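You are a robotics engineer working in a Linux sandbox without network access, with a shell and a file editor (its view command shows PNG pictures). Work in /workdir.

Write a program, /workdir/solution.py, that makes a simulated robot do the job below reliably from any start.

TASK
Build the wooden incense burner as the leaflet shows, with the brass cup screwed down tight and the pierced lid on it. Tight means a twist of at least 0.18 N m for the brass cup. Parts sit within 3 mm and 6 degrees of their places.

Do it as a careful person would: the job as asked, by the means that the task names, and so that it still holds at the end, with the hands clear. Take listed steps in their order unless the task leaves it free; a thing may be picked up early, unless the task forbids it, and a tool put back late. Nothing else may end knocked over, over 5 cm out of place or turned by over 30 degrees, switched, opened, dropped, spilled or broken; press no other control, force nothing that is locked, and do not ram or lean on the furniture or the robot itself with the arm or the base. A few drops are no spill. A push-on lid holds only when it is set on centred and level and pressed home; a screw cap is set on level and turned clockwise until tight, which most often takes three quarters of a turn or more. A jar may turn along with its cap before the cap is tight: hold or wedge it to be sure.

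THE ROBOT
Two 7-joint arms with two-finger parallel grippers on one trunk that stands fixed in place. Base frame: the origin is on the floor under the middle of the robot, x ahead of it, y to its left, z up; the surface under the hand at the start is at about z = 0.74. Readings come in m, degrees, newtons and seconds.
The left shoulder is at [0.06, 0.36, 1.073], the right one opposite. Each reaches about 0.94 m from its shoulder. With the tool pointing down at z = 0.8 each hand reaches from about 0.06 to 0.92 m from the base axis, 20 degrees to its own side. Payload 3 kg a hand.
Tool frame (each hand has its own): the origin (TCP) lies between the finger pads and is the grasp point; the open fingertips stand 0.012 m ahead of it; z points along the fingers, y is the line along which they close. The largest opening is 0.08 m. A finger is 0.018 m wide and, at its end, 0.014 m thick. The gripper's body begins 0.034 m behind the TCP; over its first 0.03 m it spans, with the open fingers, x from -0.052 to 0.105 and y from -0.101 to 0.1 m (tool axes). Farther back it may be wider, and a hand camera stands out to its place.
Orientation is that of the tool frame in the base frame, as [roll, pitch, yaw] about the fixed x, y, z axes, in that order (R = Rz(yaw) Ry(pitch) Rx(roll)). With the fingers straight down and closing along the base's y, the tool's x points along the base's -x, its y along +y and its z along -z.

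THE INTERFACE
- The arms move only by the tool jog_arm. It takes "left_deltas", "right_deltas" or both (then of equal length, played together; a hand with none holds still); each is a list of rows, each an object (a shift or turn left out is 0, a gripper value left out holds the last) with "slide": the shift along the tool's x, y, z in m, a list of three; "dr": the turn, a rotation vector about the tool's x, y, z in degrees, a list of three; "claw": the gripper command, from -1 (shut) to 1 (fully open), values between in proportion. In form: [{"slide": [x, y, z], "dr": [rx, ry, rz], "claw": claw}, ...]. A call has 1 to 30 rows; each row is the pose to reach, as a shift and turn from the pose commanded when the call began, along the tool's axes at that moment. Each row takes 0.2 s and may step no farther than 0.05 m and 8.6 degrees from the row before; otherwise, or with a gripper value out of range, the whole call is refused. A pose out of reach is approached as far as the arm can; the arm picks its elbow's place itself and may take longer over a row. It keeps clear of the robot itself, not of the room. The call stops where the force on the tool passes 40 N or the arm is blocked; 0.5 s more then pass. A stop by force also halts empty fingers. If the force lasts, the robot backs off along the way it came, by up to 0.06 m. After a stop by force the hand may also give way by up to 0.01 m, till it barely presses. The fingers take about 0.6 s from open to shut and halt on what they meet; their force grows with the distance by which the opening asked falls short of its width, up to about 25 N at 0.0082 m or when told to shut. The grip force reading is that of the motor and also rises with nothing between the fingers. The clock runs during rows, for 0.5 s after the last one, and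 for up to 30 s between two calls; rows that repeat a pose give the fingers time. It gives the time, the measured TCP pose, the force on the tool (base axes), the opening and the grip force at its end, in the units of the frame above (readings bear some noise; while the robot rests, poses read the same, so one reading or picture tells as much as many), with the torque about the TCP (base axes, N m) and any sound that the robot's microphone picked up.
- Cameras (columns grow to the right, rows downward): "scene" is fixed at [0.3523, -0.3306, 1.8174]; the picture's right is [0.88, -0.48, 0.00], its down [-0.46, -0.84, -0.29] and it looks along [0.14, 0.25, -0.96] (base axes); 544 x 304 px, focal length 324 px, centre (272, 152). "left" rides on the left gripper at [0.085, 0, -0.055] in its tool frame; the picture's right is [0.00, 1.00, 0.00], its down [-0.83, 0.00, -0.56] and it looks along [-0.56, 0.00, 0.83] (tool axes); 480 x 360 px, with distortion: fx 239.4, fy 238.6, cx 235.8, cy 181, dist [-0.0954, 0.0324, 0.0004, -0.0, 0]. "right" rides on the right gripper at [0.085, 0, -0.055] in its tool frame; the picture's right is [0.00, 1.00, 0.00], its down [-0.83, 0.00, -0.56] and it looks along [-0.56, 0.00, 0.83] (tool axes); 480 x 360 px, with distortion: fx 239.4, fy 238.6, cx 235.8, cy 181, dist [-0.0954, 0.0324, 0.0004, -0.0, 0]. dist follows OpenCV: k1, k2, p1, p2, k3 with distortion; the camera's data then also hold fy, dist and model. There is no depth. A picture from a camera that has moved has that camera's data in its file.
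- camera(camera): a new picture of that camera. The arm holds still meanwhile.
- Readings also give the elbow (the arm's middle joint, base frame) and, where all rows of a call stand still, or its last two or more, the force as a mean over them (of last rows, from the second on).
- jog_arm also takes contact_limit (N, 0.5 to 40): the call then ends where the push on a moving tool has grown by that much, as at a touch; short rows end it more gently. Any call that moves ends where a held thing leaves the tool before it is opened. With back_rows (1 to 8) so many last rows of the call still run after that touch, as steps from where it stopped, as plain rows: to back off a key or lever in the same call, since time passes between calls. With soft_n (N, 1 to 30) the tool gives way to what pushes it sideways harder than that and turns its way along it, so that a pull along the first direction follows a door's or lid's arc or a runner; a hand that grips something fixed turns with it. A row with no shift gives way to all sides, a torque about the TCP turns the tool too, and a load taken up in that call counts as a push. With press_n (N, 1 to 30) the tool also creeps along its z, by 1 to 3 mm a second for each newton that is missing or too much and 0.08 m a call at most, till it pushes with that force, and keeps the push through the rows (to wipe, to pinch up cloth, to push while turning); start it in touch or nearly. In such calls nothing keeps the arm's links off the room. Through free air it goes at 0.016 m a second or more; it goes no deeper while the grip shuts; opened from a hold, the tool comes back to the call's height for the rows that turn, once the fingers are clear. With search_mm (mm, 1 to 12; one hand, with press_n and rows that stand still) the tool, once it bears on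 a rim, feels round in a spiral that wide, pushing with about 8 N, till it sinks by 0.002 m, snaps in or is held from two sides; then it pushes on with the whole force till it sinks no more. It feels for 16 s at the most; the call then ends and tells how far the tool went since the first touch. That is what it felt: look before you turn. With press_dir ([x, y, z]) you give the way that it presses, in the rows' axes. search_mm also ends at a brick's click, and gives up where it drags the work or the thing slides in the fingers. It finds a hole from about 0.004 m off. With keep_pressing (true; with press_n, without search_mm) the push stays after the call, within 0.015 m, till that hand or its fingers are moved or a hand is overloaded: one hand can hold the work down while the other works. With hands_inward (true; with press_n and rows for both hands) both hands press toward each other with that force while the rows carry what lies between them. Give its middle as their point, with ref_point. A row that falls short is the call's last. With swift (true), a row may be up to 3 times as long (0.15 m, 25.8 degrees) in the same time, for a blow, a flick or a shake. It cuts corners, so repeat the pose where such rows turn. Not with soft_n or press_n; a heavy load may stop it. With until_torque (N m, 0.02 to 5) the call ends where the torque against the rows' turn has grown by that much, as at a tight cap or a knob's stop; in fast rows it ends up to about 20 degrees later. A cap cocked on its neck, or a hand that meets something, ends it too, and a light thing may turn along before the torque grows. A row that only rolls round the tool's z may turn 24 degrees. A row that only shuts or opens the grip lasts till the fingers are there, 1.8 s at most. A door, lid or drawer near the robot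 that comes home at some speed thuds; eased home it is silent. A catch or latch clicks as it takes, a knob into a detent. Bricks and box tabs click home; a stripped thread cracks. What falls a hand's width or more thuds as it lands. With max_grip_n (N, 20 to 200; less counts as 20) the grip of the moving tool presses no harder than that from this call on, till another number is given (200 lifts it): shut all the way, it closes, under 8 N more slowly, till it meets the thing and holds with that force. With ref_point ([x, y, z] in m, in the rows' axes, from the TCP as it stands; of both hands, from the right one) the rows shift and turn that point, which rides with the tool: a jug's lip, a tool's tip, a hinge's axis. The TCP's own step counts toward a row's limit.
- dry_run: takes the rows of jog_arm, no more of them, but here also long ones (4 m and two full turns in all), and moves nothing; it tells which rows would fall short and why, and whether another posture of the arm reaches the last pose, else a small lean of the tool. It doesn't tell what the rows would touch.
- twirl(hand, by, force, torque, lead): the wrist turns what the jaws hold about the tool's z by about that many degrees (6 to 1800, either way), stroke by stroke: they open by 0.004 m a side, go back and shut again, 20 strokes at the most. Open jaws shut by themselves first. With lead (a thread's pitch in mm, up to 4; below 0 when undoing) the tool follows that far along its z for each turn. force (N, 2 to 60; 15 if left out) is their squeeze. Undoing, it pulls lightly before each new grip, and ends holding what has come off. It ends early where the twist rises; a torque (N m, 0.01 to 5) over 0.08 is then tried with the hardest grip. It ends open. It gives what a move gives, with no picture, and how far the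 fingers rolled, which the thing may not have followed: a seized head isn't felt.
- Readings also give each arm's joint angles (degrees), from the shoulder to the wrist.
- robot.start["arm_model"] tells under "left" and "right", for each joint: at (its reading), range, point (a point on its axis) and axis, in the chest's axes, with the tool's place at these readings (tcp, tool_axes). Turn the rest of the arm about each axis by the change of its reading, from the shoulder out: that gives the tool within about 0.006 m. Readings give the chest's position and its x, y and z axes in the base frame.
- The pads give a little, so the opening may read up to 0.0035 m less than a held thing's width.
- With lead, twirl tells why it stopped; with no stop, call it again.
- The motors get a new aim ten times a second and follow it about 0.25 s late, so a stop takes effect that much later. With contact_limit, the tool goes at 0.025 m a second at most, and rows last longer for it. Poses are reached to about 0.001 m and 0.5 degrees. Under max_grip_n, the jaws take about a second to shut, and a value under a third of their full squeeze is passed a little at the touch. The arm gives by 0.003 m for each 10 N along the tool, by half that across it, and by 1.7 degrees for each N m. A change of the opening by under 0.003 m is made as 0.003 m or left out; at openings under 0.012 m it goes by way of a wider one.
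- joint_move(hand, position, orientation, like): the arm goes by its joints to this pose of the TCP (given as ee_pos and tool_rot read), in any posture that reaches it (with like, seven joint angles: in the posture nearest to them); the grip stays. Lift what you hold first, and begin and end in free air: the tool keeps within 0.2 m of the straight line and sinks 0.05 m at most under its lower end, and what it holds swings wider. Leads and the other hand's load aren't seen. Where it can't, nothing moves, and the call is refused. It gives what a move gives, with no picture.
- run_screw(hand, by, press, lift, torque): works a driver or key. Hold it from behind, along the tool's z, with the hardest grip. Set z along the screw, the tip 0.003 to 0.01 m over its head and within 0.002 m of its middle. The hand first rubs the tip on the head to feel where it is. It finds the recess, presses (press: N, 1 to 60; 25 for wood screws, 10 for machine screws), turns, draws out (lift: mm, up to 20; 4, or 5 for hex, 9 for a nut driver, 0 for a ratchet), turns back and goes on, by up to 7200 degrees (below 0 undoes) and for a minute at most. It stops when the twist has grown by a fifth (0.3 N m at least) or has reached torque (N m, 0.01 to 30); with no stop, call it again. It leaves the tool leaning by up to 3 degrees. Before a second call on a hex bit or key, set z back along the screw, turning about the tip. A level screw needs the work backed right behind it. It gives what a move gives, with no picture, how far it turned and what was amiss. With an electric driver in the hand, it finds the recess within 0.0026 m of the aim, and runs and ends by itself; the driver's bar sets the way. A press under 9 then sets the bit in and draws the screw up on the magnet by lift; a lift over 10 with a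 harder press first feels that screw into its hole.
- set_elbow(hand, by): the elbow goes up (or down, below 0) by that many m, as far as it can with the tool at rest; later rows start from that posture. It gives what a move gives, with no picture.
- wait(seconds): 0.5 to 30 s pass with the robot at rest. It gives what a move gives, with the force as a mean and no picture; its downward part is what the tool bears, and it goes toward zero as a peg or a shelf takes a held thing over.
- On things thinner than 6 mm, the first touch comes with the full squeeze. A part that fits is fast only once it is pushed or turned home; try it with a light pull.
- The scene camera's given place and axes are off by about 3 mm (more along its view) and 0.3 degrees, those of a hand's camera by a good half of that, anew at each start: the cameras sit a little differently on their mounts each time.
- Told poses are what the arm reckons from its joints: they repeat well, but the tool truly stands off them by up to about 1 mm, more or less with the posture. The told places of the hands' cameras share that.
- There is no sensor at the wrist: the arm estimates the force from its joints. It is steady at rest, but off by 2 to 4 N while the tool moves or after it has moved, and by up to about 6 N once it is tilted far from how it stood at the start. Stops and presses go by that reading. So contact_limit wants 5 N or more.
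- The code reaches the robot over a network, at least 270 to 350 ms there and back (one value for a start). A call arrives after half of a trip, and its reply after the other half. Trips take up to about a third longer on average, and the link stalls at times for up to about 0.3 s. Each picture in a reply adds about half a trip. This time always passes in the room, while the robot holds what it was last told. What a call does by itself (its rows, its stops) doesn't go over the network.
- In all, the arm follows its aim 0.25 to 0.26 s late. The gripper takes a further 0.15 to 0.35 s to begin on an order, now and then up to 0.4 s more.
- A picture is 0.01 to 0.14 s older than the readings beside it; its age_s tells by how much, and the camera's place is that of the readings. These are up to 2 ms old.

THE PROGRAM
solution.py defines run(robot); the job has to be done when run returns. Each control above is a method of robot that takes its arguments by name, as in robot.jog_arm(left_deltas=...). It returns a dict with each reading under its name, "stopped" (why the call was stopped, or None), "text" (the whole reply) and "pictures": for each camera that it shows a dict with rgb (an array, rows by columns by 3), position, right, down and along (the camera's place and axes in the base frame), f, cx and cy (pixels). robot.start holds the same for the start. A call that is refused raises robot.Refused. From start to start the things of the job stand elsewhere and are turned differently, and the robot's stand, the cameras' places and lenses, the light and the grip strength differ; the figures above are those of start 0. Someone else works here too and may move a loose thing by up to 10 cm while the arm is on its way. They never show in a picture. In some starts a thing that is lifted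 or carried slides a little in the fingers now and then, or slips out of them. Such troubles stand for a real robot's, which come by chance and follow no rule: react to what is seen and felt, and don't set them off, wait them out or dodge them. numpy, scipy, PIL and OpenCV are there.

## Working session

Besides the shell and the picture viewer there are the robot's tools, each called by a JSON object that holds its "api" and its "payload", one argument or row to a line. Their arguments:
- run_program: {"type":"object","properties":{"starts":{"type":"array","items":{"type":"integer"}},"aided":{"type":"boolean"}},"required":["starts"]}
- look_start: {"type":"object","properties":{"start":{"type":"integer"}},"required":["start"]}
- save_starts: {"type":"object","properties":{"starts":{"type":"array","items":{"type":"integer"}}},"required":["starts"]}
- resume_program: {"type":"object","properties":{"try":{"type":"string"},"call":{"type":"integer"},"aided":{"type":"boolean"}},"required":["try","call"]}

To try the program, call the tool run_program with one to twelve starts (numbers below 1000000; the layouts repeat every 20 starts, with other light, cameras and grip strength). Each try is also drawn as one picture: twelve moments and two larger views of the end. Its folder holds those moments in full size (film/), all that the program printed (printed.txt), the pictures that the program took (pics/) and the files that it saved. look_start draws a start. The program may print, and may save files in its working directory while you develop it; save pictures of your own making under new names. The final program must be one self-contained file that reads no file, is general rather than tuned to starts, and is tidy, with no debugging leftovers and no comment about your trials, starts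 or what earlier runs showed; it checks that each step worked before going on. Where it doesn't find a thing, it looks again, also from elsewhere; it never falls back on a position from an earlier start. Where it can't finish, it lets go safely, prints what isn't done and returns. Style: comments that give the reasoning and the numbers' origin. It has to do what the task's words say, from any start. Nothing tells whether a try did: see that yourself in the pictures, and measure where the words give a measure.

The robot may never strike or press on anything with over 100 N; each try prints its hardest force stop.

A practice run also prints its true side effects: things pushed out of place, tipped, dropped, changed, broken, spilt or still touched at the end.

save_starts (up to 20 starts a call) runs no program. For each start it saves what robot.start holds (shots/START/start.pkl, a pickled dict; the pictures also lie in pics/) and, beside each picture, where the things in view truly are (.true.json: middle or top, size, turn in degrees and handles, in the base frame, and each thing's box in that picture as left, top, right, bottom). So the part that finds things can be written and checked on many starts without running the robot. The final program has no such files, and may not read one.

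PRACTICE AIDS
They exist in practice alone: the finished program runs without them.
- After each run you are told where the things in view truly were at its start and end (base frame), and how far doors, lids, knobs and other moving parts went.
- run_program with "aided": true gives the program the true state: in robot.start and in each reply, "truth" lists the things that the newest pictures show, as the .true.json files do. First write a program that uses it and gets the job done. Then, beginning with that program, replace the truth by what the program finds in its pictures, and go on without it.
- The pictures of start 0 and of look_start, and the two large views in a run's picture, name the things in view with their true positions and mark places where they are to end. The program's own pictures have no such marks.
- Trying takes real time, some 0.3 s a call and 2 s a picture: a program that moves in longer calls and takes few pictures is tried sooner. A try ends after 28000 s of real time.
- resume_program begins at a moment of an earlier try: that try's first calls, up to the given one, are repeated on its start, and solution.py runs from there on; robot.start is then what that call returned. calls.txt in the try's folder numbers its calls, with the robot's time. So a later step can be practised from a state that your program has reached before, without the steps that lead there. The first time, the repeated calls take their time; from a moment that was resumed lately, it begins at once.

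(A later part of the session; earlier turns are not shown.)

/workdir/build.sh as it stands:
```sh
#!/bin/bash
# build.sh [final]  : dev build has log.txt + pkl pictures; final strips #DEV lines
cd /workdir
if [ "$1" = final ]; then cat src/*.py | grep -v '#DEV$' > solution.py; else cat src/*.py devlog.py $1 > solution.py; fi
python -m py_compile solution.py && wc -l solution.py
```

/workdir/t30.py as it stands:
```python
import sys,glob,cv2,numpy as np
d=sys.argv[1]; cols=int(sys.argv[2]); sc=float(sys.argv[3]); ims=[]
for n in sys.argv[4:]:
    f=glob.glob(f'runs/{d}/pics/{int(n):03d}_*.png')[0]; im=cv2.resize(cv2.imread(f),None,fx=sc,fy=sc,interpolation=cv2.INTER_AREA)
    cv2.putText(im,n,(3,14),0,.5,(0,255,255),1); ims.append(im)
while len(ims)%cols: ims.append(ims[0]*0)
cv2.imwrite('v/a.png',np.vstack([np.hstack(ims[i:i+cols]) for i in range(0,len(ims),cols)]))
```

```bash
cd /workdir && cat src/d_table.py; cat xh.py; cat t66.py; cat t64.py
```

```text
# ---------------------------------------------------------------- what stands on the table

# The width of each thing's patch of colour, and the yaws from which a search for it sets out.
SEARCHES = {"burner": (0.11, (0, 30, 60)), "crown": (0.11, (0, 30, 60)),
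            "rack": (0.1, (0, 45, 90, 135)), "cup": (0.05, (0,)), "lid": (0.05, (0,)),
            "pillar": (0.03, ())}
# The tilts at which a part that has fallen can come to rest, by itself or leaning on something.
TUMBLED = {"pillar": (0, 90), "crown": (15, 35, 55, 75), "cup": (71, 90, 165, 180),
           "lid": (100, 117)}
LYING, UPSIDE_DOWN = 15, 150         # the tilts from which on a part counts as that
# What a part's lowest point can rest on: the table; a hole in or the top of the rack or the foot.
FLOORS = np.array([0, 16, 26, 46, 56]) * MM
PERCHED = 0.1                        # any higher, a part lies above the pillars, on no known floor
PILLAR_SHOWS = 0.25                  # fitted to an empty seat, a pillar scores under 0.1


class Table:
    """The things last seen on the table, by name; "burner" is the foot and all that is on it."""

    def __init__(self):
        self.shapes = {name: SHAPES.get(name, SHAPES["foot"]) for name in SEARCHES}
        self.sought = set(SEARCHES)
        self.things = {}
        self.last_seen = {}      # also holds the things that have since been lost from sight
        self.racked = []         # the pillars that stand in the rack
        self.strays = []         # fallen pillars besides the one among the things
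        self.tumbled = set()     # names of parts that may have fallen
        self.white = np.zeros(GRID.shape[:2], bool)
        self.paint = np.zeros(GRID.shape[:2], bool)

    def lookalikes(self, name):
        """The other things of wood or brass, whose pixels might be taken for that part's."""
        things = [thing for other, thing in self.things.items() if other not in ("rack", name)]
        return self.racked + self.strays + things

    def bare_rack(self):
        """The rack without its pillars, as a list that is empty while it is out of sight."""
        return [Thing(SHAPES["bare rack"], thing.pose)
                for name, thing in self.things.items() if name == "rack"]

    def others(self, name=None):
        return self.lookalikes(name) + (self.bare_rack() if name != "rack" else [])

    def may_lean(self, name):
        """Only the crown is large enough for one picture to tell its tilt, to about a degree."""
        return name == "crown" and name in self.tumbled

    def update(self, view, wanted=None, held=()):
        """Takes in a picture.  The wanted thing is forgotten unless this picture shows it."""
        self.white |= from_above(view, view.white) > 0.5
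        self.paint |= from_above(view, view.paint) > 0.5
        before, things = self.things, {}
        # Things of one size and colour compete for a place; the large may hide the small.
        for rivals in (("burner", "crown", "rack"), ("cup", "lid")):
            screens = [*held, *things.values()]
            claims = [(name, thing) for name in rivals if name in self.sought for thing
                      in self.candidates(view, name, before.get(name), name == wanted, screens)]
            for name, thing in sorted(claims, key=lambda claim: -claim[1].score):
                taken = any(length((thing.middle - things[other].middle)[:2])
                            < 0.3 * (SEARCHES[name][0] + SEARCHES[other][0])
                            for other in things if other in rivals)
                if name not in things and not taken:
                    things[name] = thing
        self.things = things
        if "rack" in things:
            self.count_racked(view, before.get("rack"), wanted in ("rack", "pillar"), held)
        else:
            self.racked = []
        if "pillar" in self.sought & self.tumbled:
            self.find_strays(view, before.get("pillar"), wanted == "pillar", held)
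        self.last_seen.update(things)

    def count_racked(self, view, old, wanted, held):
        """From afar some pillars are missed, so those seen before are only dropped for a reason."""
        [rack] = self.bare_rack()
        view.ground = np.maximum(view.ground, convex_mask(view, rack.shape, rack.pose))
        moved = not old or length(rack.pose.p - old.pose.p) > 8 * MM
        if moved or (wanted and view.share_of(rack) > 0.3):
            self.racked = []
        for pillar in pillars_in(view, rack, RACK_SEATS, held):
            new = all(length(pillar.middle - known.middle) > 23 * MM for known in self.racked)
            if new and pillar.score > FOUND:
                self.racked.append(pillar)

    def find_strays(self, view, old, wanted, held):
        """Looks for fallen pillars; of several, the one to be fetched stays the same."""
        earlier, self.strays = self.strays, []
        screens = [*held, *self.others("pillar")]
        if "burner" in self.things:
            mark_bare_wood(view, Thing(SHAPES["foot's top"], self.things["burner"].pose), screens)
            view.ground = np.maximum(view.ground, view.bare_wood)
        unseen = [stray for stray in earlier if not view.would_show(stray, screens)]
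        strays = distinct(view, self.candidates(view, "pillar", old, wanted, held) + unseen)
        if old:
            strays.sort(key=lambda stray: length(stray.middle - old.middle))
        if strays:
            self.things["pillar"], *self.strays = strays[:4]

    def find_perched(self, views, name):
        """Whether the pictures show a part that has fallen onto the top of the burner."""
        burner, shape = self.last_seen["burner"], SHAPES[name]
        self.things["burner"] = burner               # even if the crown hides it
        for view in views:
            mark_bare_wood(view, burner)
        guesses = [Thing(shape, shape.resting(burner.pose.p + turn(UP, yaw)[:, 0] * 0.03, yaw, tilt,
                                              SCREWED_DOWN.p[2]))
                   for yaw in burner.pose.yaw + np.arange(45, 360, 90) for tilt in (0, 60, 120)]
        part = triangulate(views, [(guess.middle + UP, guess) for guess in guesses],
                           self.lookalikes(name), self.others(name))
        log('perched', part, (part.middle / MM).round(1))  #DEV
        # Under the crown's floor so little of it would show that it could fit by chance.
        found = part.score > FOUND and part.middle[2] > burner.pose(SCREWED_DOWN.p)[2]
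        if found:
            self.things[name] = grounded(shape, part.pose)
        return found

    def candidates(self, view, name, old, wanted, screens):
        """The places where a thing may be now; old is where it was, if that is known."""
        width, yaws = SEARCHES[name]
        attitudes = [(yaw, 0) for yaw in yaws]
        if name in self.tumbled:
            attitudes += [(yaw, tilt) for tilt in TUMBLED.get(name, ())
                          for yaw in range(0, 360 if tilt % 180 else 1, 45)]
            if name in ("crown", "pillar"):          # else taken as a piece of what they touch
                screens = [*screens, *self.lookalikes(name)]
        freedom = LOOSE if self.may_lean(name) else ON_TABLE
        found = detect(view, self.shapes[name], width, attitudes, screens, freedom)
        if name == "burner" and name in self.last_seen:
            found = [self.right_way_round(view, thing, screens) for thing in found[:3]]
        if old:
            screens = [*screens, *self.others(name)]
            start = grounded(self.shapes[name], old.pose)
            found.append(measure(view, start, MEASURED, screens, WIDE))
            if not (wanted or view.would_show(old, screens)):
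                found.append(old)
        return [thing for thing in found if thing.score > FOUND]

    def right_way_round(self, view, burner, screens):
        """Of the square foot's four turns: nearest the last or, if moved, by its pillars."""
        last = self.last_seen["burner"].pose
        turns = sorted((burner.pose @ Pose(R=turn(UP, angle)) for angle in (0, 90, 180, 270)),
                       key=partial(difference, last))
        if difference(last, turns[0]) > 15:
            pillars = pillars_in(view, Thing(SHAPES["foot"], burner.pose), PILLAR_SEATS, screens)
            seen = [pillar.middle for pillar in pillars if pillar.score > PILLAR_SHOWS]
            turns.sort(key=lambda pose: sum(length(pose(burner.shape.dots) - point).min() > 15 * MM
                                            for point in seen))
        return measure(view, Thing(burner.shape, turns[0]), MEASURED, screens, (4, 2))

    def refit(self, view, name, others=()):
        """Measures a thing close up that may have turned on the spot; None if it isn't there."""
        old = grounded(self.shapes[name], self.things[name].pose)
        for angle in (0, -12, -24, 12, -36, 24, -48, 36):
            start = Thing(old.shape, old.pose @ Pose(R=turn(UP, angle)))
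            seen = measure(view, start, MEASURED, others, WIDE)
            if seen.score > FOUND:
                self.things[name] = self.last_seen[name] = seen
                return seen
        return None

    def close_up(self, view, name, thing):
        """Measures a loose part just before it is gripped."""
        screens = [other for other in self.others(name) if other is not thing]
        if self.may_lean(name):
            thing = fit([view], thing, LOOSE, screens, WIDE)
        start = grounded(thing.shape, thing.pose)
        fits = [measure(view, start, ON_TABLE, screens, WIDE)]
        if name == "pillar" and start.pose.tilt > LYING:
            # It may only seem to lean, and the edge of what it lies against can draw the fit aside.
            for spot in start.middle + ring_of(6, 3 * MM, 0):
                flat = Thing(start.shape, start.shape.resting(spot, bearing(start.pose.axis), 90))
                fits.append(measure(view, flat, ON_TABLE, screens, (10, 5, 2)))
        seen = max(fits, key=lambda one: one.score)
        if name != "crown":
            seen.pose = without_spin(seen.pose, start.pose)
        return seen

    def remove(self, name, part):
        """Forgets a part that has been lifted."""
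        if part in self.racked:
            self.racked.remove(part)
        else:
            self.things.pop(name, None)

    def put(self, name, pose):
        """Notes a part that has been set down."""
        if name == "pillar" and name in self.things:
            self.strays.append(self.things[name])
        self.tumbled.add(name)
        self.things[name] = Thing(SHAPES[name], pose)

    def pass_over(self, name):
        """Forgets a part that can't be got at; another fallen pillar may take its place."""
        self.things.pop(name, None)
        if name == "pillar" and self.strays:
            self.things[name] = self.strays.pop()

    def forget_strays_on_foot(self):
        strays = self.strays + [thing for name, thing in self.things.items() if name == "pillar"]
        self.strays = [stray for stray in strays if stray.pose.height < FOOT_TOP - 2 * PEG]
        self.pass_over("pillar")

    def model_burner(self, shape):
        self.shapes["burner"] = self.last_seen["burner"].shape = shape

    def add_to_burner(self, name, seat):
        self.model_burner(self.shapes["burner"] + SHAPES[name].placed(seat))

    def leaflet(self):
        """Points on its face, which rises from the white patch's front, 30 degrees backward."""
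        # White with paint all round it is a gleam, and with none before it, the robot itself.
        behind_paint = np.maximum.accumulate(self.paint) & ~binary_fill_holes(self.paint)
        sheet = (self.white & behind_paint).astype(np.uint8)
        sheet = cv2.morphologyEx(sheet, cv2.MORPH_OPEN, np.ones((2, 5), np.uint8))
        columns = np.flatnonzero(sheet.any(0))
        edge = GRID[sheet.argmax(0)[columns], columns] - [2 * CELL, 0, 0]    # lost to the grid
        return np.concatenate([edge + [0.55 * h, 0, h] for h in np.arange(0, 0.27, 0.012)])

    def obstacles(self, without=None):
        points = [thing.pose(thing.shape.dots) for thing in self.others() if thing is not without]
        return np.concatenate([self.leaflet(), *points])

    def tall_obstacles(self):
        """What a low carry could meet, with room for an unseen pillar anywhere in the rack."""
        tops = [(rack.pose @ seat @ END_OVER_END).p
                for rack in self.bare_rack() for seat in RACK_SEATS]
        points = np.vstack([self.obstacles(), *tops])
        return points[points[:, 2] > TABLE_Z + 65 * MM]

    def free_spots(self):
        """Places on the paint, 40 mm apart and well off its edges, and the room round each."""
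        bare = cv2.blur(self.paint.astype(np.float32), (31, 31)) > 0.75
        bare &= (GRID[..., 0] > 0.37) & (abs(GRID[..., 1]) < 0.48)
        spots = GRID[::8, ::8][bare[::8, ::8]]
        return zip(spots, KDTree(self.obstacles()[:, :2]).query(spots[:, :2])[0])


def grounded(shape, pose):
    """The thing set exactly on its floor, and exactly upright or lying if it is nearly so.

    That keeps errors from adding up from fit to fit.
    """
    upright = 3 if shape is SHAPES["crown"] else LYING
    for axis, slack in ((UP, upright), (unit(pose.axis * [1, 1, 0]), 6), (-UP, 6)):
        if axis @ pose.axis > np.cos(np.radians(slack)):
            pose = Pose(pose.p, swing(pose.axis, axis) @ pose.R)
    gaps = TABLE_Z + FLOORS - pose(shape.corners)[:, 2].min()
    return Thing(shape, pose if pose.height > PERCHED else pose.raised(min(gaps, key=abs)))


def pillars_in(view, base, seats, held=()):
    """A pillar fitted to each seat, whether there is one or not."""
    places = [Thing(SHAPES["pillar"], base.pose @ seat) for seat in seats]
    return [measure(view, place, SEATED, [base, *held, *(p for p in places if p is not place)])
            for place in places]



class _Dropped(Exception): pass
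def run(robot):
    spy = _Spy(robot); b = Builder(spy); b.insist(b.survey)
    rng = np.random.default_rng(int(robot.start['pictures']['left']['rgb'].sum()))
    known = []; mode = [None]; play = Hand.play
    def new_strays():
        out = []
        for cam in ('scene', b.hand.name):
            for t in spy.camera(camera=cam)['truth']:
                c = np.array(t['centre'])
                if t['name'].endswith('pillar') and abs(c[2] - .791) > .002 and all(length(c - k) > .003 for k in known):
                    known.append(c); out.append(c)
        return out
    def pl(s, poses, opening=None, **o):
        if not (b.part and mode[0] and opening is None and not o): return play(s, poses, opening, **o)
        foot = b.table.last_seen['burner'].pose
        if mode[0] == 'R': k = int(rng.integers(2, len(poses) - 1))
        else:
            r = [length((t.p - foot.p)[:2]) for t in poses]
            if r[-1] > .09: return play(s, poses, opening, **o)
            r0 = rng.uniform(.092, .125); k = next(i for i, x in enumerate(r) if x < r0)
            if k > 22: play(s, poses[:k - 10]); poses = poses[k - 10:]; k = 10
        poses = (poses + [poses[-1]] * 3)[:k + 4]; rows = s.rows(poses); R = list(rows.values())[0]
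        R[k]['claw'] = (s.width + .006) / .04 - 1; R[k + 1]['claw'] = R[k]['claw']
        for r in R[k + 2:]: r['claw'] = -1
        s.reply = spy.jog_arm(**rows); s.aim = poses[-1]; s.follow_aim(True)
        raise _Dropped(k, poses[k](b.grip.p))
    Hand.play = pl; off = int(rng.integers(4))
    for i in range(4):
        mode[0], V[0] = VARIANTS[(i + off) % len(VARIANTS)]; setup()
        try:
            b.table.sought = {'burner', 'rack', *b.todo()}; b.table.tumbled = set(); b.fetch('pillar'); b.hover_at(b.holes[int(rng.integers(4))])
        except _Dropped as e: k, s = e.args
        except Setback as e: print(e); k, s = -1, b.hand.pose.p
        m, mode[0], w = mode[0], None, b.hand.width; b.part = None
        with suppress(Setback): b.hand.grip(.03)
        b.hand.rise(.3); b.hand.grip(.08); new = new_strays()
        if not new: b.hand.park(); new = new_strays()
        open('drops.txt', 'a').write(repr((m, [k if m == 'R' else round(float(length((s - b.table.last_seen['burner'].pose.p)[:2]) / MM)), V[0]], 0 if new else -1, [(round(float(length((c - s)[:2])) * 100), float(c[2])) for c in new], _N[0])) + '\n')
def print(*a): log('PRINT', *a)

V = [None]; VARIANTS = [('F', 'low'), ('F', 'slow')]
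_lh, _to, _route = Builder.least_heights, Table.tall_obstacles, Hand.route
def setup():
    v = V[0]
    Builder.least_heights = (lambda s, poses, floor: _lh(s, poses, .04 if len(poses) == 1 else .026)) if 'low' in v.split('+') else _lh
    Table.tall_obstacles = (lambda s: np.vstack([_to(s), s.obstacles()])) if 'low' in v.split('+') else _to
    Hand.route = (lambda s, st, step: _route(s, st, .008 if step == .025 else step)) if 'slow' in v else _route
def _rise(self, height, aside=(0, 0, 0)):
    start = self.aim
    if height > start.height + 5 * MM:
        clear = start.at_height(min(height, start.height + 20 * MM)); away = clear.shifted(aside).at_height(height)
        way = self.path(start, clear, 5 * MM)
        if V[0] == 'straight' and length(np.array(aside, float)) > 0:
            up = start.at_height(min(height, start.height + 44 * MM)); way += self.path(clear, up, .025); clear = up
        if self.play(way + self.path(clear, away, 0.025)): raise Setback('caught')
Hand.rise = _rise
import json,glob,sys,numpy as np,cv2
from solution import *
def view(run,n,w=.08,me=[None]):
    f=glob.glob(f'runs/{run}/pics/{n:03d}_*.json')[0]; j=json.load(open(f)); j['rgb']=cv2.imread(f[:-4]+'png')[...,::-1].copy()
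    r,d,a=(np.array(j[k]) for k in ('right','down','along'))
    s=np.sin(np.radians(34)); c=np.cos(np.radians(34))
    R=Rotation.from_matrix(np.stack([r,d,a],1)@np.array([[0,1,0],[-c,0,-s],[-s,0,c]])).as_matrix()
    tool=Pose(np.array(j['position'])-R@[.085,0,-.055],R)
    if me[0] is None: me[0]=mount_error(View(j,tool,w))
    return View(j,tool,w,me[0])
def f(t): return '(%.0f %.0f %.0f y%.0f t%.0f)s%.2f'%(*(t.middle/MM),t.pose.yaw,t.pose.tilt,t.score)
if __name__=='__main__':
    run='096_start712'; view(run,152)
    T=Table(); foot=Pose([.531,.078,TABLE_Z],turn(UP,77))
    seats=[s for s in PILLAR_SEATS if length(foot(s.p)[:2]-[.51,.112])>.02]; print([foot(s(SHAPES['pillar'].middle)).round(3) for s in seats])
    sh=sum(map(SHAPES['pillar'].placed,seats),SHAPES['foot']); T.shapes['burner']=sh; T.things['burner']=T.last_seen['burner']=Thing(sh,foot,.8)
    T.tumbled={'pillar'}; vs=[];si=[]
    for n in (145,147,149,152,154,156,159,161,163):
        v=view(run,n); T.update(v,'pillar' if n>157 else None); print(n,*[k+f(t) for k,t in T.things.items() if k in('burner','pillar')],[f(t) for t in T.strays])
        if n>157:
            vs.append(v)
            if 'pillar' in T.things: si.append((v.pose.p,T.things['pillar']))
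    if si: print(f(triangulate(vs,si,T.lookalikes('pillar'),T.others('pillar'))))
import sys,glob,numpy as np
D={}
for r in sys.argv[1:]:
    for f in glob.glob(f'runs/{r}_*/drops.txt'):
        for l in open(f):
            k,par,dn,new,c=eval(l)
            res='unseen' if dn<0 else ('/'.join(f"{d}{'FLOOR' if z<.7 else '' if z<.755 else 's'}" for d,z in new) or '0s')+('+' if dn>0 else '')
            if k=='N': D.setdefault((k,0),[]).append((par,res))
            else: D.setdefault((k,par[1]),[]).append((par[0],res))
for k in sorted(D): print(k,len(D[k]),'  '.join(f'{a}:{b}' for a,b in sorted(D[k])))
```

```bash
cd /workdir && sed -i "s/^V = \[None\]; VARIANTS = .*/V = [None]; VARIANTS = [('R', 'straight')]/" xh.py && grep -n VARIANTS xh.py && ./build.sh xh.py
```

```text
31:        mode[0], V[0] = VARIANTS[(i + off) % len(VARIANTS)]; setup()
43:V = [None]; VARIANTS = [('R', 'straight')]
2219 solution.py
```

{"api": "run_program", "payload": {
  "starts": [0,1,2,3,4,5,6,7,8,9],
  "aided": true
}}

```text
start 0: the program ran to its end; ended at 125 s after 73 calls; force stops 0; side effects: none; picture: runs/101_start0/film.png
truly, at the start (base frame, m): burner foot middle [0.532, -0.096, 0.806], turned 93.0 degrees; brass pillar middle [0.559, 0.22, 0.791], turned -124.0 degrees; brass pillar middle [0.533, 0.182, 0.791], turned -124.0 degrees; brass pillar middle [0.508, 0.144, 0.791], turned -124.0 degrees; brass pillar middle [0.482, 0.106, 0.791], turned -124.0 degrees; burner crown middle [0.663, -0.283, 0.77], turned -142.0 degrees; pierced lid middle [0.436, -0.282, 0.766], turned -97.0 degrees; brass cup middle [0.577, -0.483, 0.766], turned 106.0 degrees; pillar rack middle [0.52, 0.163, 0.753], turned -124.0 degrees; leaflet middle [0.872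, 0.051, 0.873], turned -85.0 degrees
truly, at the end (base frame, m): burner foot middle [0.532, -0.096, 0.806], turned 93.0 degrees; brass pillar middle [0.56, 0.219, 0.791], turned -126.0 degrees; brass pillar middle [0.535, 0.181, 0.791], turned -139.0 degrees; brass pillar middle [0.413, 0.148, 0.749], turned -116.0 degrees; brass pillar middle [0.453, 0.104, 0.801], turned -114.0 degrees; burner crown middle [0.663, -0.283, 0.77], turned -142.0 degrees; pierced lid middle [0.436, -0.282, 0.766], turned -97.0 degrees; brass cup middle [0.577, -0.483, 0.766], turned 106.0 degrees

start 1: the program ran to its end; ended at 105 s after 69 calls; force stops 0; side effects: none; picture: runs/101_start1/film.png
truly, at the start (base frame, m): burner foot middle [0.652, 0.058, 0.806], turned 19.0 degrees; brass pillar middle [0.536, 0.351, 0.791], turned -80.0 degrees; brass pillar middle [0.544, 0.306, 0.791], turned -80.0 degrees; brass pillar middle [0.552, 0.261, 0.791], turned -80.0 degrees; brass pillar middle [0.56, 0.215, 0.791], turned -80.0 degrees; burner crown middle [0.593, -0.21, 0.77], turned -70.0 degrees; pierced lid middle [0.636, -0.336, 0.766], turned -69.0 degrees; brass cup middle [0.637, -0.423, 0.766], turned -58.0 degrees; pillar rack middle [0.548, 0.283, 0.753], turned -80.0 degrees
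truly, at the end (base frame, m): burner foot middle [0.652, 0.058, 0.806], turned 19.0 degrees; brass pillar middle [0.536, 0.352, 0.791], turned -82.0 degrees; brass pillar middle [0.4, 0.261, 0.749], turned -163.0 degrees; brass pillar middle [0.432, 0.152, 0.749], turned -89.0 degrees; brass pillar middle [0.482, 0.134, 0.749], turned 87.0 degrees; burner crown middle [0.593, -0.21, 0.77], turned -70.0 degrees; pierced lid middle [0.636, -0.336, 0.766], turned -69.0 degrees; brass cup middle [0.637, -0.423, 0.766], turned -58.0 degrees; pillar rack middle [0.548, 0.285, 0.753], turned -80.0 degrees; leaflet middle [0.859, 0.093, 0.873], turned -94.0 degrees

start 2: the program ran to its end; ended at 112 s after 69 calls; force stops 0; side effects: none; picture: runs/101_start2/film.png
truly, at the start (base frame, m): burner foot middle [0.642, 0.001, 0.806], turned 160.0 degrees; brass pillar middle [0.639, 0.33, 0.791], turned -99.0 degrees; brass pillar middle [0.632, 0.284, 0.791], turned -99.0 degrees; brass pillar middle [0.624, 0.239, 0.791], turned -99.0 degrees; brass pillar middle [0.617, 0.193, 0.791], turned -99.0 degrees; burner crown middle [0.388, -0.008, 0.77], turned 9.0 degrees; pierced lid middle [0.628, -0.382, 0.766], turned -83.0 degrees; brass cup middle [0.64, -0.239, 0.766], turned -143.0 degrees; pillar rack middle [0.628, 0.261, 0.753], turned -99.0 degrees; leaflet middle [0.874, -0.093, 0.873], turned -90.0 degrees
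truly, at the end (base frame, m): burner foot middle [0.642, 0.001, 0.806], turned 160.0 degrees; brass pillar middle [0.64, 0.329, 0.791], turned -89.0 degrees; brass pillar middle [0.746, 0.281, 0.749], turned -138.0 degrees; brass pillar middle [0.569, 0.248, 0.758], turned -123.0 degrees; brass pillar middle [0.665, 0.2, 0.762], turned -64.0 degrees; burner crown middle [0.388, -0.008, 0.77], turned 9.0 degrees; pierced lid middle [0.628, -0.382, 0.766], turned -83.0 degrees; brass cup middle [0.64, -0.239, 0.766], turned -143.0 degrees; pillar rack middle [0.629, 0.261, 0.753], turned -99.0 degrees

start 3: the program ran to its end; ended at 105 s after 67 calls; force stops 0; side effects: none; picture: runs/101_start3/film.png
truly, at the start (base frame, m): burner foot middle [0.53, -0.019, 0.806], turned 80.0 degrees; brass pillar middle [0.677, 0.256, 0.791], turned -97.0 degrees; brass pillar middle [0.671, 0.21, 0.791], turned -97.0 degrees; brass pillar middle [0.665, 0.165, 0.791], turned -97.0 degrees; brass pillar middle [0.659, 0.119, 0.791], turned -97.0 degrees; burner crown middle [0.596, -0.209, 0.77], turned 45.0 degrees; pierced lid middle [0.74, -0.434, 0.766], turned -55.0 degrees; brass cup middle [0.599, -0.346, 0.766], turned -167.0 degrees; pillar rack middle [0.668, 0.188, 0.753], turned -97.0 degrees
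truly, at the end (base frame, m): burner foot middle [0.53, -0.019, 0.806], turned 80.0 degrees; brass pillar middle [0.677, 0.256, 0.791], turned -97.0 degrees; brass pillar middle [0.601, 0.213, 0.749], turned -81.0 degrees; brass pillar middle [0.645, 0.164, 0.801], turned -96.0 degrees; brass pillar middle [0.538, 0.088, 0.749], turned -62.0 degrees; burner crown middle [0.596, -0.209, 0.77], turned 45.0 degrees; pierced lid middle [0.74, -0.434, 0.766], turned -55.0 degrees; brass cup middle [0.599, -0.346, 0.766], turned -167.0 degrees

start 4: the program ran to its end; ended at 113 s after 69 calls; force stops 0; side effects: none; picture: runs/101_start4/film.png
truly, at the start (base frame, m): burner foot middle [0.627, 0.072, 0.806], turned 21.0 degrees; brass pillar middle [0.532, 0.339, 0.791], turned -82.0 degrees; brass pillar middle [0.538, 0.294, 0.791], turned -82.0 degrees; brass pillar middle [0.545, 0.248, 0.791], turned -82.0 degrees; brass pillar middle [0.552, 0.203, 0.791], turned -82.0 degrees; burner crown middle [0.649, -0.152, 0.77], turned 97.0 degrees; pierced lid middle [0.402, -0.091, 0.766], turned 109.0 degrees; brass cup middle [0.654, -0.32, 0.766], turned -40.0 degrees; pillar rack middle [0.542, 0.271, 0.753], turned -82.0 degrees; leaflet middle [0.899, 0.028, 0.873], turned -87.0 degrees
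truly, at the end (base frame, m): burner foot middle [0.627, 0.072, 0.806], turned 21.0 degrees; brass pillar middle [0.531, 0.339, 0.791], turned -81.0 degrees; brass pillar middle [0.401, 0.206, 0.749], turned -141.0 degrees; brass pillar middle [0.489, 0.262, 0.749], turned 173.0 degrees; brass pillar middle [0.436, 0.098, 0.749], turned 76.0 degrees; burner crown middle [0.649, -0.152, 0.77], turned 97.0 degrees; pierced lid middle [0.402, -0.091, 0.766], turned 109.0 degrees; brass cup middle [0.654, -0.32, 0.766], turned -40.0 degrees; pillar rack middle [0.541, 0.27, 0.753], turned -81.0 degrees

start 5: the program ran to its end; ended at 135 s after 83 calls; force stops 0; side effects: none; picture: runs/101_start5/film.png
truly, at the start (base frame, m): burner foot middle [0.52, 0.033, 0.806], turned 152.0 degrees; brass pillar middle [0.66, 0.332, 0.791], turned -94.0 degrees; brass pillar middle [0.656, 0.286, 0.791], turned -94.0 degrees; brass pillar middle [0.653, 0.24, 0.791], turned -94.0 degrees; brass pillar middle [0.65, 0.194, 0.791], turned -94.0 degrees; burner crown middle [0.636, -0.223, 0.77], turned 86.0 degrees; pierced lid middle [0.66, -0.098, 0.766], turned 96.0 degrees; brass cup middle [0.649, 0.042, 0.766], turned 94.0 degrees; pillar rack middle [0.655, 0.263, 0.753], turned -94.0 degrees
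truly, at the end (base frame, m): burner foot middle [0.52, 0.033, 0.806], turned 152.0 degrees; brass pillar middle [0.658, 0.319, 0.791], turned -91.0 degrees; brass pillar middle [0.513, 0.253, 0.749], turned -136.0 degrees; brass pillar middle [0.591, 0.303, 0.749], turned -132.0 degrees; brass pillar middle [0.726, 0.183, 0.749], turned 172.0 degrees; burner crown middle [0.636, -0.223, 0.77], turned 86.0 degrees; pierced lid middle [0.66, -0.098, 0.766], turned 96.0 degrees; brass cup middle [0.649, 0.042, 0.766], turned 94.0 degrees; pillar rack middle [0.653, 0.251, 0.753], turned -95.0 degrees; leaflet middle [0.838, 0.129, 0.873], turned -97.0 degrees

start 6: the program ran to its end; ended at 108 s after 67 calls; force stops 0; side effects: none; picture: runs/101_start6/film.png
truly, at the start (base frame, m): burner foot middle [0.489, 0.129, 0.806], turned 159.0 degrees; brass pillar middle [0.643, 0.402, 0.791], turned -91.0 degrees; brass pillar middle [0.642, 0.356, 0.791], turned -91.0 degrees; brass pillar middle [0.641, 0.31, 0.791], turned -91.0 degrees; brass pillar middle [0.64, 0.264, 0.791], turned -91.0 degrees; burner crown middle [0.578, -0.109, 0.77], turned 136.0 degrees; pierced lid middle [0.434, -0.281, 0.766], turned 33.0 degrees; brass cup middle [0.753, -0.148, 0.766], turned -170.0 degrees
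truly, at the end (base frame, m): burner foot middle [0.489, 0.129, 0.806], turned 159.0 degrees; brass pillar middle [0.643, 0.402, 0.791], turned -91.0 degrees; brass pillar middle [0.542, 0.391, 0.749], turned 143.0 degrees; brass pillar middle [0.539, 0.309, 0.749], turned -88.0 degrees; brass pillar middle [0.561, 0.262, 0.749], turned -80.0 degrees; burner crown middle [0.578, -0.109, 0.77], turned 136.0 degrees; pierced lid middle [0.434, -0.281, 0.766], turned 33.0 degrees; brass cup middle [0.753, -0.148, 0.766], turned -170.0 degrees; pillar rack middle [0.643, 0.334, 0.753], turned -91.0 degrees; leaflet middle [0.869, 0.149, 0.873], turned -104.0 degrees

start 7: the program ran to its end; ended at 118 s after 72 calls; force stops 0; side effects: none; picture: runs/101_start7/film.png
truly, at the start (base frame, m): burner foot middle [0.531, 0.045, 0.806], turned 3.0 degrees; brass pillar middle [0.685, 0.344, 0.791], turned -98.0 degrees; brass pillar middle [0.679, 0.299, 0.791], turned -98.0 degrees; brass pillar middle [0.673, 0.253, 0.791], turned -98.0 degrees; brass pillar middle [0.667, 0.208, 0.791], turned -98.0 degrees; burner crown middle [0.573, -0.17, 0.77], turned 145.0 degrees; pierced lid middle [0.792, -0.332, 0.766], turned 12.0 degrees; brass cup middle [0.708, -0.193, 0.766], turned 121.0 degrees; pillar rack middle [0.676, 0.276, 0.753], turned -98.0 degrees; leaflet middle [0.899, -0.041, 0.873], turned -91.0 degrees
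truly, at the end (base frame, m): burner foot middle [0.531, 0.045, 0.806], turned 3.0 degrees; brass pillar middle [0.691, 0.324, 0.774], turned -161.0 degrees; brass pillar middle [0.677, 0.265, 0.775], turned -174.0 degrees; brass pillar middle [0.783, -0.026, 0.749], turned -17.0 degrees; brass pillar middle [0.597, 0.212, 0.749], turned 64.0 degrees; burner crown middle [0.573, -0.17, 0.77], turned 145.0 degrees; pierced lid middle [0.792, -0.332, 0.766], turned 12.0 degrees; brass cup middle [0.708, -0.193, 0.766], turned 121.0 degrees; pillar rack middle [0.675, 0.28, 0.753], turned -97.0 degrees; leaflet middle [0.899, -0.041, 0.873], turned -91.0 degrees

start 8: the program ran to its end; ended at 132 s after 78 calls; force stops 0; side effects: none; picture: runs/101_start8/film.png
truly, at the start (base frame, m): burner foot middle [0.675, -0.105, 0.806], turned 79.0 degrees; brass pillar middle [0.649, 0.149, 0.791], turned -125.0 degrees; brass pillar middle [0.623, 0.112, 0.791], turned -125.0 degrees; brass pillar middle [0.596, 0.074, 0.791], turned -125.0 degrees; brass pillar middle [0.57, 0.036, 0.791], turned -125.0 degrees; burner crown middle [0.434, -0.174, 0.77], turned 124.0 degrees; pierced lid middle [0.557, -0.491, 0.766], turned -58.0 degrees; brass cup middle [0.706, -0.266, 0.766], turned -131.0 degrees; pillar rack middle [0.609, 0.093, 0.753], turned -125.0 degrees
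truly, at the end (base frame, m): burner foot middle [0.675, -0.105, 0.806], turned 79.0 degrees; brass pillar middle [0.649, 0.149, 0.791], turned -125.0 degrees; brass pillar middle [0.563, 0.11, 0.775], turned -125.0 degrees; brass pillar middle [0.413, -0.008, 0.749], turned 10.0 degrees; brass pillar middle [0.637, -0.023, 0.749], turned -45.0 degrees; burner crown middle [0.434, -0.174, 0.77], turned 124.0 degrees; pierced lid middle [0.557, -0.491, 0.766], turned -58.0 degrees; brass cup middle [0.706, -0.266, 0.766], turned -131.0 degrees; pillar rack middle [0.609, 0.093, 0.753], turned -125.0 degrees; leaflet middle [0.874, -0.064, 0.873], turned -85.0 degrees

start 9: the program ran to its end; ended at 116 s after 73 calls; force stops 0; side effects: none; picture: runs/101_start9/film.png
truly, at the start (base frame, m): burner foot middle [0.383, -0.058, 0.806], turned -105.0 degrees; brass pillar middle [0.553, 0.338, 0.791], turned -82.0 degrees; brass pillar middle [0.559, 0.292, 0.791], turned -82.0 degrees; brass pillar middle [0.566, 0.247, 0.791], turned -82.0 degrees; brass pillar middle [0.572, 0.201, 0.791], turned -82.0 degrees; burner crown middle [0.607, -0.112, 0.77], turned -75.0 degrees; pierced lid middle [0.616, -0.365, 0.766], turned 155.0 degrees; brass cup middle [0.524, -0.257, 0.766], turned -77.0 degrees; pillar rack middle [0.562, 0.269, 0.753], turned -82.0 degrees; leaflet middle [0.811, -0.033, 0.873], turned -85.0 degrees
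truly, at the end (base frame, m): burner foot middle [0.383, -0.058, 0.806], turned -105.0 degrees; brass pillar middle [0.538, 0.351, 0.774], turned -164.0 degrees; brass pillar middle [0.562, 0.293, 0.791], turned -83.0 degrees; brass pillar middle [0.544, 0.25, 0.774], turned -44.0 degrees; brass pillar middle [0.618, 0.223, 0.762], turned -114.0 degrees; burner crown middle [0.607, -0.112, 0.77], turned -75.0 degrees; pierced lid middle [0.616, -0.365, 0.766], turned 155.0 degrees; brass cup middle [0.524, -0.257, 0.766], turned -77.0 degrees; pillar rack middle [0.567, 0.27, 0.753], turned -80.0 degrees; leaflet middle [0.811, -0.033, 0.873], turned -85.0 degrees
```

```bash
cd /workdir && ./build.sh final; python t64.py 101; python t64.py 099
```

```text
2102 solution.py
('R', 'straight') 40 2:10/12  2:11  2:6s/8  2:unseen  2:unseen  2:unseen  2:unseen  2:unseen  2:unseen  3:15/19/18  3:2s  3:2s  4:15s/6s/5s  4:7s/1s/30  4:unseen  4:unseen  4:unseen  4:unseen  4:unseen  4:unseen  4:unseen  5:16/9  6:1s  6:1s  6:4s  6:4s  6:5  6:5  6:5  6:6  6:7s  6:9  7:10/4  7:11/2/16  7:5  7:5  7:6  7:6  7:8  7:9
('F', 0) 24 72:9  73:23  79:41  80:2  85:11  90:6  90:7  90:7  91:3/10  95:10  100:5  101:17  103:7  105:52FLOOR  108:11  108:7/11  112:8/3  116:52FLOOR  117:4  117:5  117:6  121:0s  128:19/3  134:0s
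('R', 0) 14 4:3s  4:9s  4:unseen  4:unseen  5:16  5:39/11/20  5:4  5:5  5:7/9  5:8  5:9  6:5  6:6  6:6
('R', 1) 10 3:11s/11/16  3:4s  3:4s  3:7  3:7  3:7  3:8/13  4:10  4:6s  4:9
```

```bash
cd /workdir; python t66.py; sed -n 1,477p src/b_vision.py | grep -n "def " 
```

```text
[array([0.497, 0.057, 0.821]), array([0.552, 0.044, 0.821]), array([0.565, 0.099, 0.821])]
145 burner(532 77 807 y77 t0)s0.70 pillar(543 94 831 y-12 t0)s0.46 []
147 burner(531 77 807 y77 t0)s0.64 pillar(547 92 831 y-16 t0)s0.48 []
149 burner(532 77 806 y77 t0)s0.66 pillar(607 75 749 y3 t90)s0.52 []
152 burner(530 77 807 y77 t0)s0.62 []
154 burner(532 78 807 y77 t0)s0.64 pillar(547 93 831 y12 t0)s0.48 []
156 burner(532 78 807 y77 t0)s0.74 pillar(575 123 749 y32 t90)s0.49 []
159 burner(532 78 807 y77 t0)s0.73 pillar(563 120 749 y-154 t90)s0.46 ['(578 108 749 y71 t90)s0.48']
161 burner(530 77 806 y77 t0)s0.69 pillar(578 108 749 y71 t90)s0.48 []
163 burner(532 77 807 y77 t0)s0.65 []
(555 94 826 y-152 t20)s0.60
13:def ramp(x, zero, one):
17:def sample(image, uv):
28:    def __init__(self, picture, tool=None, opening=0.0, mount_error=(0, 0, 0)):
44:    def _mask_hand(self):
54:    def _read_colours(self):
86:    def project(self, points):
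96:    def shows(self, uv):
101:    def share_of(self, thing):
104:    def would_show(self, thing, screens):
109:    def front_faces(self, things):
120:    def hidden(self, points, things):
130:    def outline(self, thing, others=(), spacing=3.0):
147:    def across(self, points, ways):
151:    def edges_near(self, uv, normals, reach):
172:def settle(residuals, weights, jacobian, prior, drift, reach):
205:def edge_equations(view, thing, others, reach, frame):
218:def fit(views, thing, freedom, others=(), reaches=(8, 4, 2), frame=None):
238:def edge_score(offsets, weights):
243:def shows_through(view, thing, screen):
252:def mount_error(view):
278:def fringe(mask):
283:def silhouettes(view, things):
294:def colour_agreement(view, thing, others):
305:def measure(view, thing, freedom, others=(), reaches=(8, 4, 2)):
313:def measure_held(view, shape, grip, others):
315:    def fitted(freedom, reaches, drop=0):
337:def from_above(view, image, height=0.0):
342:def blobs(view, image, height, width):
352:def convex_mask(view, shape, pose):
357:def mark_bare_wood(view, thing, screens=()):
363:def unexplained(view, things):
370:def evidence_for(shape, view, pixels):
375:def cover(evidence, shape, pose_at, place, angles):
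377:    def pose(q):
380:    def worth(q):
396:def likely_places(view, shape, width, pixels):
411:def detect(view, shape, width, attitudes, others=(), freedom=ON_TABLE):
439:def distinct(view, things):
450:def triangulate(views, sightings, lookalikes, others):
456:    def pose_at(seen, middle, yaw, tilt):
460:    def fitted(pose):
```

```bash
cd /workdir && sed -n 255,477p src/b_vision.py
```

```text
    The open pads are black, so the right offset has dark just inside four of their edges.
    """
    x, thick, front, back = PAD
    points, outward = [], []
    for side in (-1, 1):
        inner, outer = side * (view.opening / MM / 2 + np.array([0, thick]))
        for a, b, out in (((x, outer, front), (x, outer, back), (0, side, 0)),
                          ((x, outer, back), (-x, outer, back), (0, side, 0)),
                          ((x, inner, front), (x, outer, front), UP),
                          ((-x, inner, back), (-x, outer, back), -UP)):
            points += list(np.linspace(a, b, 12)[2:-2])
            outward += [out] * 8
    grid = np.mgrid[-8:9, -8:9, -8:9].reshape(3, -1).T
    brightness = view.tones[..., 0].copy()
    best = np.zeros(3)
    for step in (1.0, 0.2):
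        shifts = best + step * grid
        dark, light = (sample(brightness, view.project(view.tool(
            (points + gap * np.array(outward) - shifts[:, None]) * MM))) for gap in (-0.5, 0.5))
        best = shifts[np.tanh((light - dark) / 3).sum(1).argmax()]
    return best * MM


def fringe(mask):
    gap = cv2.distanceTransform((mask == 0).astype(np.uint8), cv2.DIST_L2, 3)
    return (gap > 1.5) & (gap < 6)


def silhouettes(view, things):
    """A picture of the first thing's materials, with OTHER for the rest and for the fingers."""
    quads, _, stuff, owner = view.front_faces(things)
    corners = (view.project(quads + view.pose.p) * 16).round().astype(np.int32)
    canvas = np.zeros(view.free.shape, np.uint8)
    for k in np.argsort(-length(quads).max(1)):
        cv2.fillConvexPoly(canvas, corners[k], OTHER if owner[k] else int(stuff[k]), shift=4)
    canvas[view.free == 0] = OTHER
    return canvas


def colour_agreement(view, thing, others):
    """Near 1 if the thing's pixels show its materials and the pixels round it don't."""
    canvas = silhouettes(view, [thing, *others])
    own = (canvas > 0) & (canvas < OTHER)
    if own.sum() < 40:
        return 0.0
    inside = sum(view.likeness[kind][canvas == kind].sum() for kind in view.likeness) / own.sum()
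    outside = (view.likeness[thing.shape.stuff[0]] * (canvas == 0))[fringe(own)].mean()
    return float(ramp(inside, 0.3, 0.8) * ramp(outside, 0.8, 0.1))


def measure(view, thing, freedom, others=(), reaches=(8, 4, 2)):
    """A fit whose score also counts the colours and how much of the thing is in the picture."""
    thing = fit([view], thing, freedom, others, reaches)
    if thing.score:
        thing.score *= colour_agreement(view, thing, others) * ramp(view.share_of(thing), 0.1, 0.4)
    return thing


def measure_held(view, shape, grip, others):
    """A part between the fingers, which was last seen at grip (its pose in the tool's frame)."""
    def fitted(freedom, reaches, drop=0):
        start = Thing(shape, (view.tool @ grip).raised(-drop * MM))
        return fit([view], start, freedom, others, reaches, view.tool)

    # A picture tells a small, shiny part's lean only to 3 degrees, whereas it stood exactly
    # upright when it was gripped: it takes a much better fit to believe that it has swung.
    doubt = 0.12 if shape.stuff[0] == BRASS else -0.02
    guesses = [(fitted(HELD_FAST, (4, 2)), 0)]
    guesses += [(fitted(HELD_SLID, (12, 5, 2), drop), 0.03) for drop in range(-12, 25, 6)]
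    guesses += [(fitted(HELD_SWUNG, (14, 8, 4, 2), drop), doubt) for drop in (0, 8, 16)]
    log('hyp', *[round(float(max(g[0].score for g in guesses[i:j])), 2) for i, j in ((0, 1), (1, 8), (8, 11))])  #DEV
    return max(guesses, key=lambda guess: guess[0].score - guess[1])[0]


# ---------------------------------------------------------------- searching a whole picture

# The part of the table that either hand reaches, as a grid of 5 mm cells.
CELL = 5 * MM
GRID = np.stack(np.meshgrid(np.arange(0.15, 0.95, CELL), np.arange(-0.7, 0.7, CELL), [TABLE_Z],
                            indexing="ij"), axis=-1)[:, :, 0]


def from_above(view, image, height=0.0):
    uv = view.project(GRID + UP * height)
    return sample(image, uv) * view.shows(uv)


def blobs(view, image, height, width):
    """Places on the table where a patch of about that width stands out in image."""
    plan = from_above(view, image, height)
    sigma = width / CELL / 3
    contrast = cv2.GaussianBlur(plan, (0, 0), sigma) - cv2.GaussianBlur(plan, (0, 0), 2.5 * sigma)
    ground = cv2.GaussianBlur(from_above(view, view.ground, height), (0, 0), 2.5 * sigma)
    peaks = (ground > 0.1) & (contrast > 0.12) & (contrast == cv2.dilate(contrast, np.ones((9, 9))))
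    return GRID[peaks][np.argsort(-contrast[peaks])][:, :2]


def convex_mask(view, shape, pose):
    hull = cv2.convexHull(view.project(pose(shape.body)).astype(np.float32))
    return cv2.fillConvexPoly(np.zeros_like(view.free), (hull * 16).astype(np.int32), 1, shift=4)


def mark_bare_wood(view, thing, screens=()):
    """Notes where a thing's wood should show: brass there is something that lies on it."""
    covered = (silhouettes(view, [thing, *screens]) != WOOD).astype(np.uint8)
    view.bare_wood = cv2.dilate(covered, np.ones((3, 3), np.uint8)) == 0


def unexplained(view, things):
    """The pixels that show neither the fingers nor any of the things, but for marked wood."""
    if not things:
        return view.free > 0
    return (cv2.dilate(silhouettes(view, things), np.ones((5, 5), np.uint8)) == 0) | view.bare_wood


def evidence_for(shape, view, pixels):
    """Above 0 where those pixels have the shape's colour, below where they don't."""
    return (view.likeness[shape.stuff[0]] - 0.45) * pixels


def cover(evidence, shape, pose_at, place, angles):
    """Shifts and turns a shape until it covers the most evidence (a picture for each view)."""
    def pose(q):
        return pose_at(q[:len(place)] * MM, *q[len(place):])

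    def worth(q):
        masks = {view: convex_mask(view, shape, pose(q)) for view in evidence}
        return sum(cv2.mean(evidence[view], mask)[0] * cv2.countNonZero(mask)
                   for view, mask in masks.items())

    best = np.r_[place / MM, angles]
    most = worth(best)
    for size in (12, 6, 3, 1.5):
        for step in np.tile(np.eye(len(best)) * size, (len(place) + (size > 6), 1)):
            for guess in (best + step, best - step):
                value = worth(guess)
                if value > most:
                    most, best = value, guess
    return most, pose(best)


def likely_places(view, shape, width, pixels):
    """Where patches of the shape's colour show, each with the height of a floor under it."""
    image = view.likeness[shape.stuff[0]] * pixels
    image[view.bare_wood & (image < 0.5)] = 0     # bare wood passes for brass by 0.4
    height = min(shape.dots[:, 2].mean(), width / 2)
    for xy in blobs(view, image, height, width)[:5]:
        yield xy, 0
        # The same patch may be nearer on its line of sight, over the foot.
        eye = view.pose
        nearer = xy + (eye.p[:2] - xy) * FOOT_TOP / (eye.height - height)
        uv = view.project(np.r_[nearer, TABLE_Z + FOOT_TOP] + ring_of(12, 20 * MM, 0))
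        if sample(view.bare_wood.astype(np.float32), uv).any():
            yield nearer, FOOT_TOP


def detect(view, shape, width, attitudes, others=(), freedom=ON_TABLE):
    """Every place where the shape may rest in one of the attitudes (yaw, tilt)."""
    pixels = unexplained(view, others)
    evidence = {view: evidence_for(shape, view, pixels)}
    found = []
    for xy, floor in likely_places(view, shape, width, pixels):
        covers = [cover(evidence, shape, partial(shape.resting, tilt=tilt, floor=floor), xy, [yaw])
                  for yaw, tilt in attitudes]
        for worth, pose in sorted(covers, key=lambda entry: -entry[0])[:3]:
            # The ground round it tells a real part from those printed on the leaflet.
            mask = convex_mask(view, shape, pose)
            around = fringe(mask) & pixels
            on_ground = view.ground[around].sum() / max(around.sum(), 1)
            if worth > 0 and on_ground > 0.25:
                rough = Thing(shape, pose)
                found += [measure(view, start, MEASURED, others, (4, 2))
                          for start in (rough, fit([view], rough, freedom, others, (12, 6)))]
                # On a pillar 10 pixels wide, gleams outshine the edges: its colour has to do.
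                if width < 0.04 and length(pose.p - view.pose.p) < 0.48:
                    agreement = (colour_agreement(view, rough, others) * ramp(on_ground, 0.3, 0.55)
                                 * ramp(pixels[mask > 0].mean(), 0.3, 0.6))
                    least = 0.75 if floor else 0.5       # what wood can feign there, or elsewhere
                    found.append(Thing(shape, pose, FOUND + 0.14 * (agreement - least)))
    # Tilted at will and half out of the picture, a model fits the room's furniture too.
    found = [thing for thing in found if thing.pose.tilt < 3 or view.share_of(thing) > 0.75]
    return sorted(found, key=lambda thing: -thing.score)


def distinct(view, things):
    """Of things that claim the same pixels, only the one that fits best."""
    kept, taken = [], np.zeros_like(view.free)
    for thing in sorted(things, key=lambda thing: -thing.score):
        mask = convex_mask(view, thing.shape, thing.pose)
        if (mask & taken).sum() <= 0.3 * mask.sum():
            kept.append(thing)
            taken |= mask
    return kept


def triangulate(views, sightings, lookalikes, others):
    """Places a part in space from several pictures, to about 2 mm and 2 degrees.

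    A sighting is a camera's place and the part as fitted from there; if it lies higher than
    was supposed, it is nearer on the same line of sight.
    """
    def pose_at(seen, middle, yaw, tilt):
        R = turn(UP, yaw) @ turn(np.cross(UP, seen.pose.axis), tilt) @ seen.pose.R
        return Pose(middle, R) @ Pose(-shape.middle)

    def fitted(pose):
        return fit(views, Thing(shape, pose), LOOSE, others, (10, 5, 2))

    shape = sightings[0][1].shape
    evidence = {view: evidence_for(shape, view, unexplained(view, lookalikes)) for view in views}
    covers = [cover(evidence, shape, partial(pose_at, seen),
                    seen.middle + unit(eye - seen.middle) * nearer * MM, [0, 0])
              for eye, seen in sightings for nearer in (0, 20, 40, 60)]
    first = best = fitted(max(covers, key=lambda entry: entry[0])[1])
    # Against the foot's wood and brass its colour misleads, so a poor fit is tried at other angles.
    for _ in range(6):
        if best.score > FOUND + 0.1:
            return best
        best = max((fitted(pose_at(best, best.middle, yaw, tilt))
                    for yaw in (-20, 0, 20) for tilt in (-20, 0, 20)), key=lambda one: one.score)
    return first
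```

```bash
cd /workdir && python t30.py 096_start712 3 1 145 147 154 156 159 161
```

```text
(no output)
```

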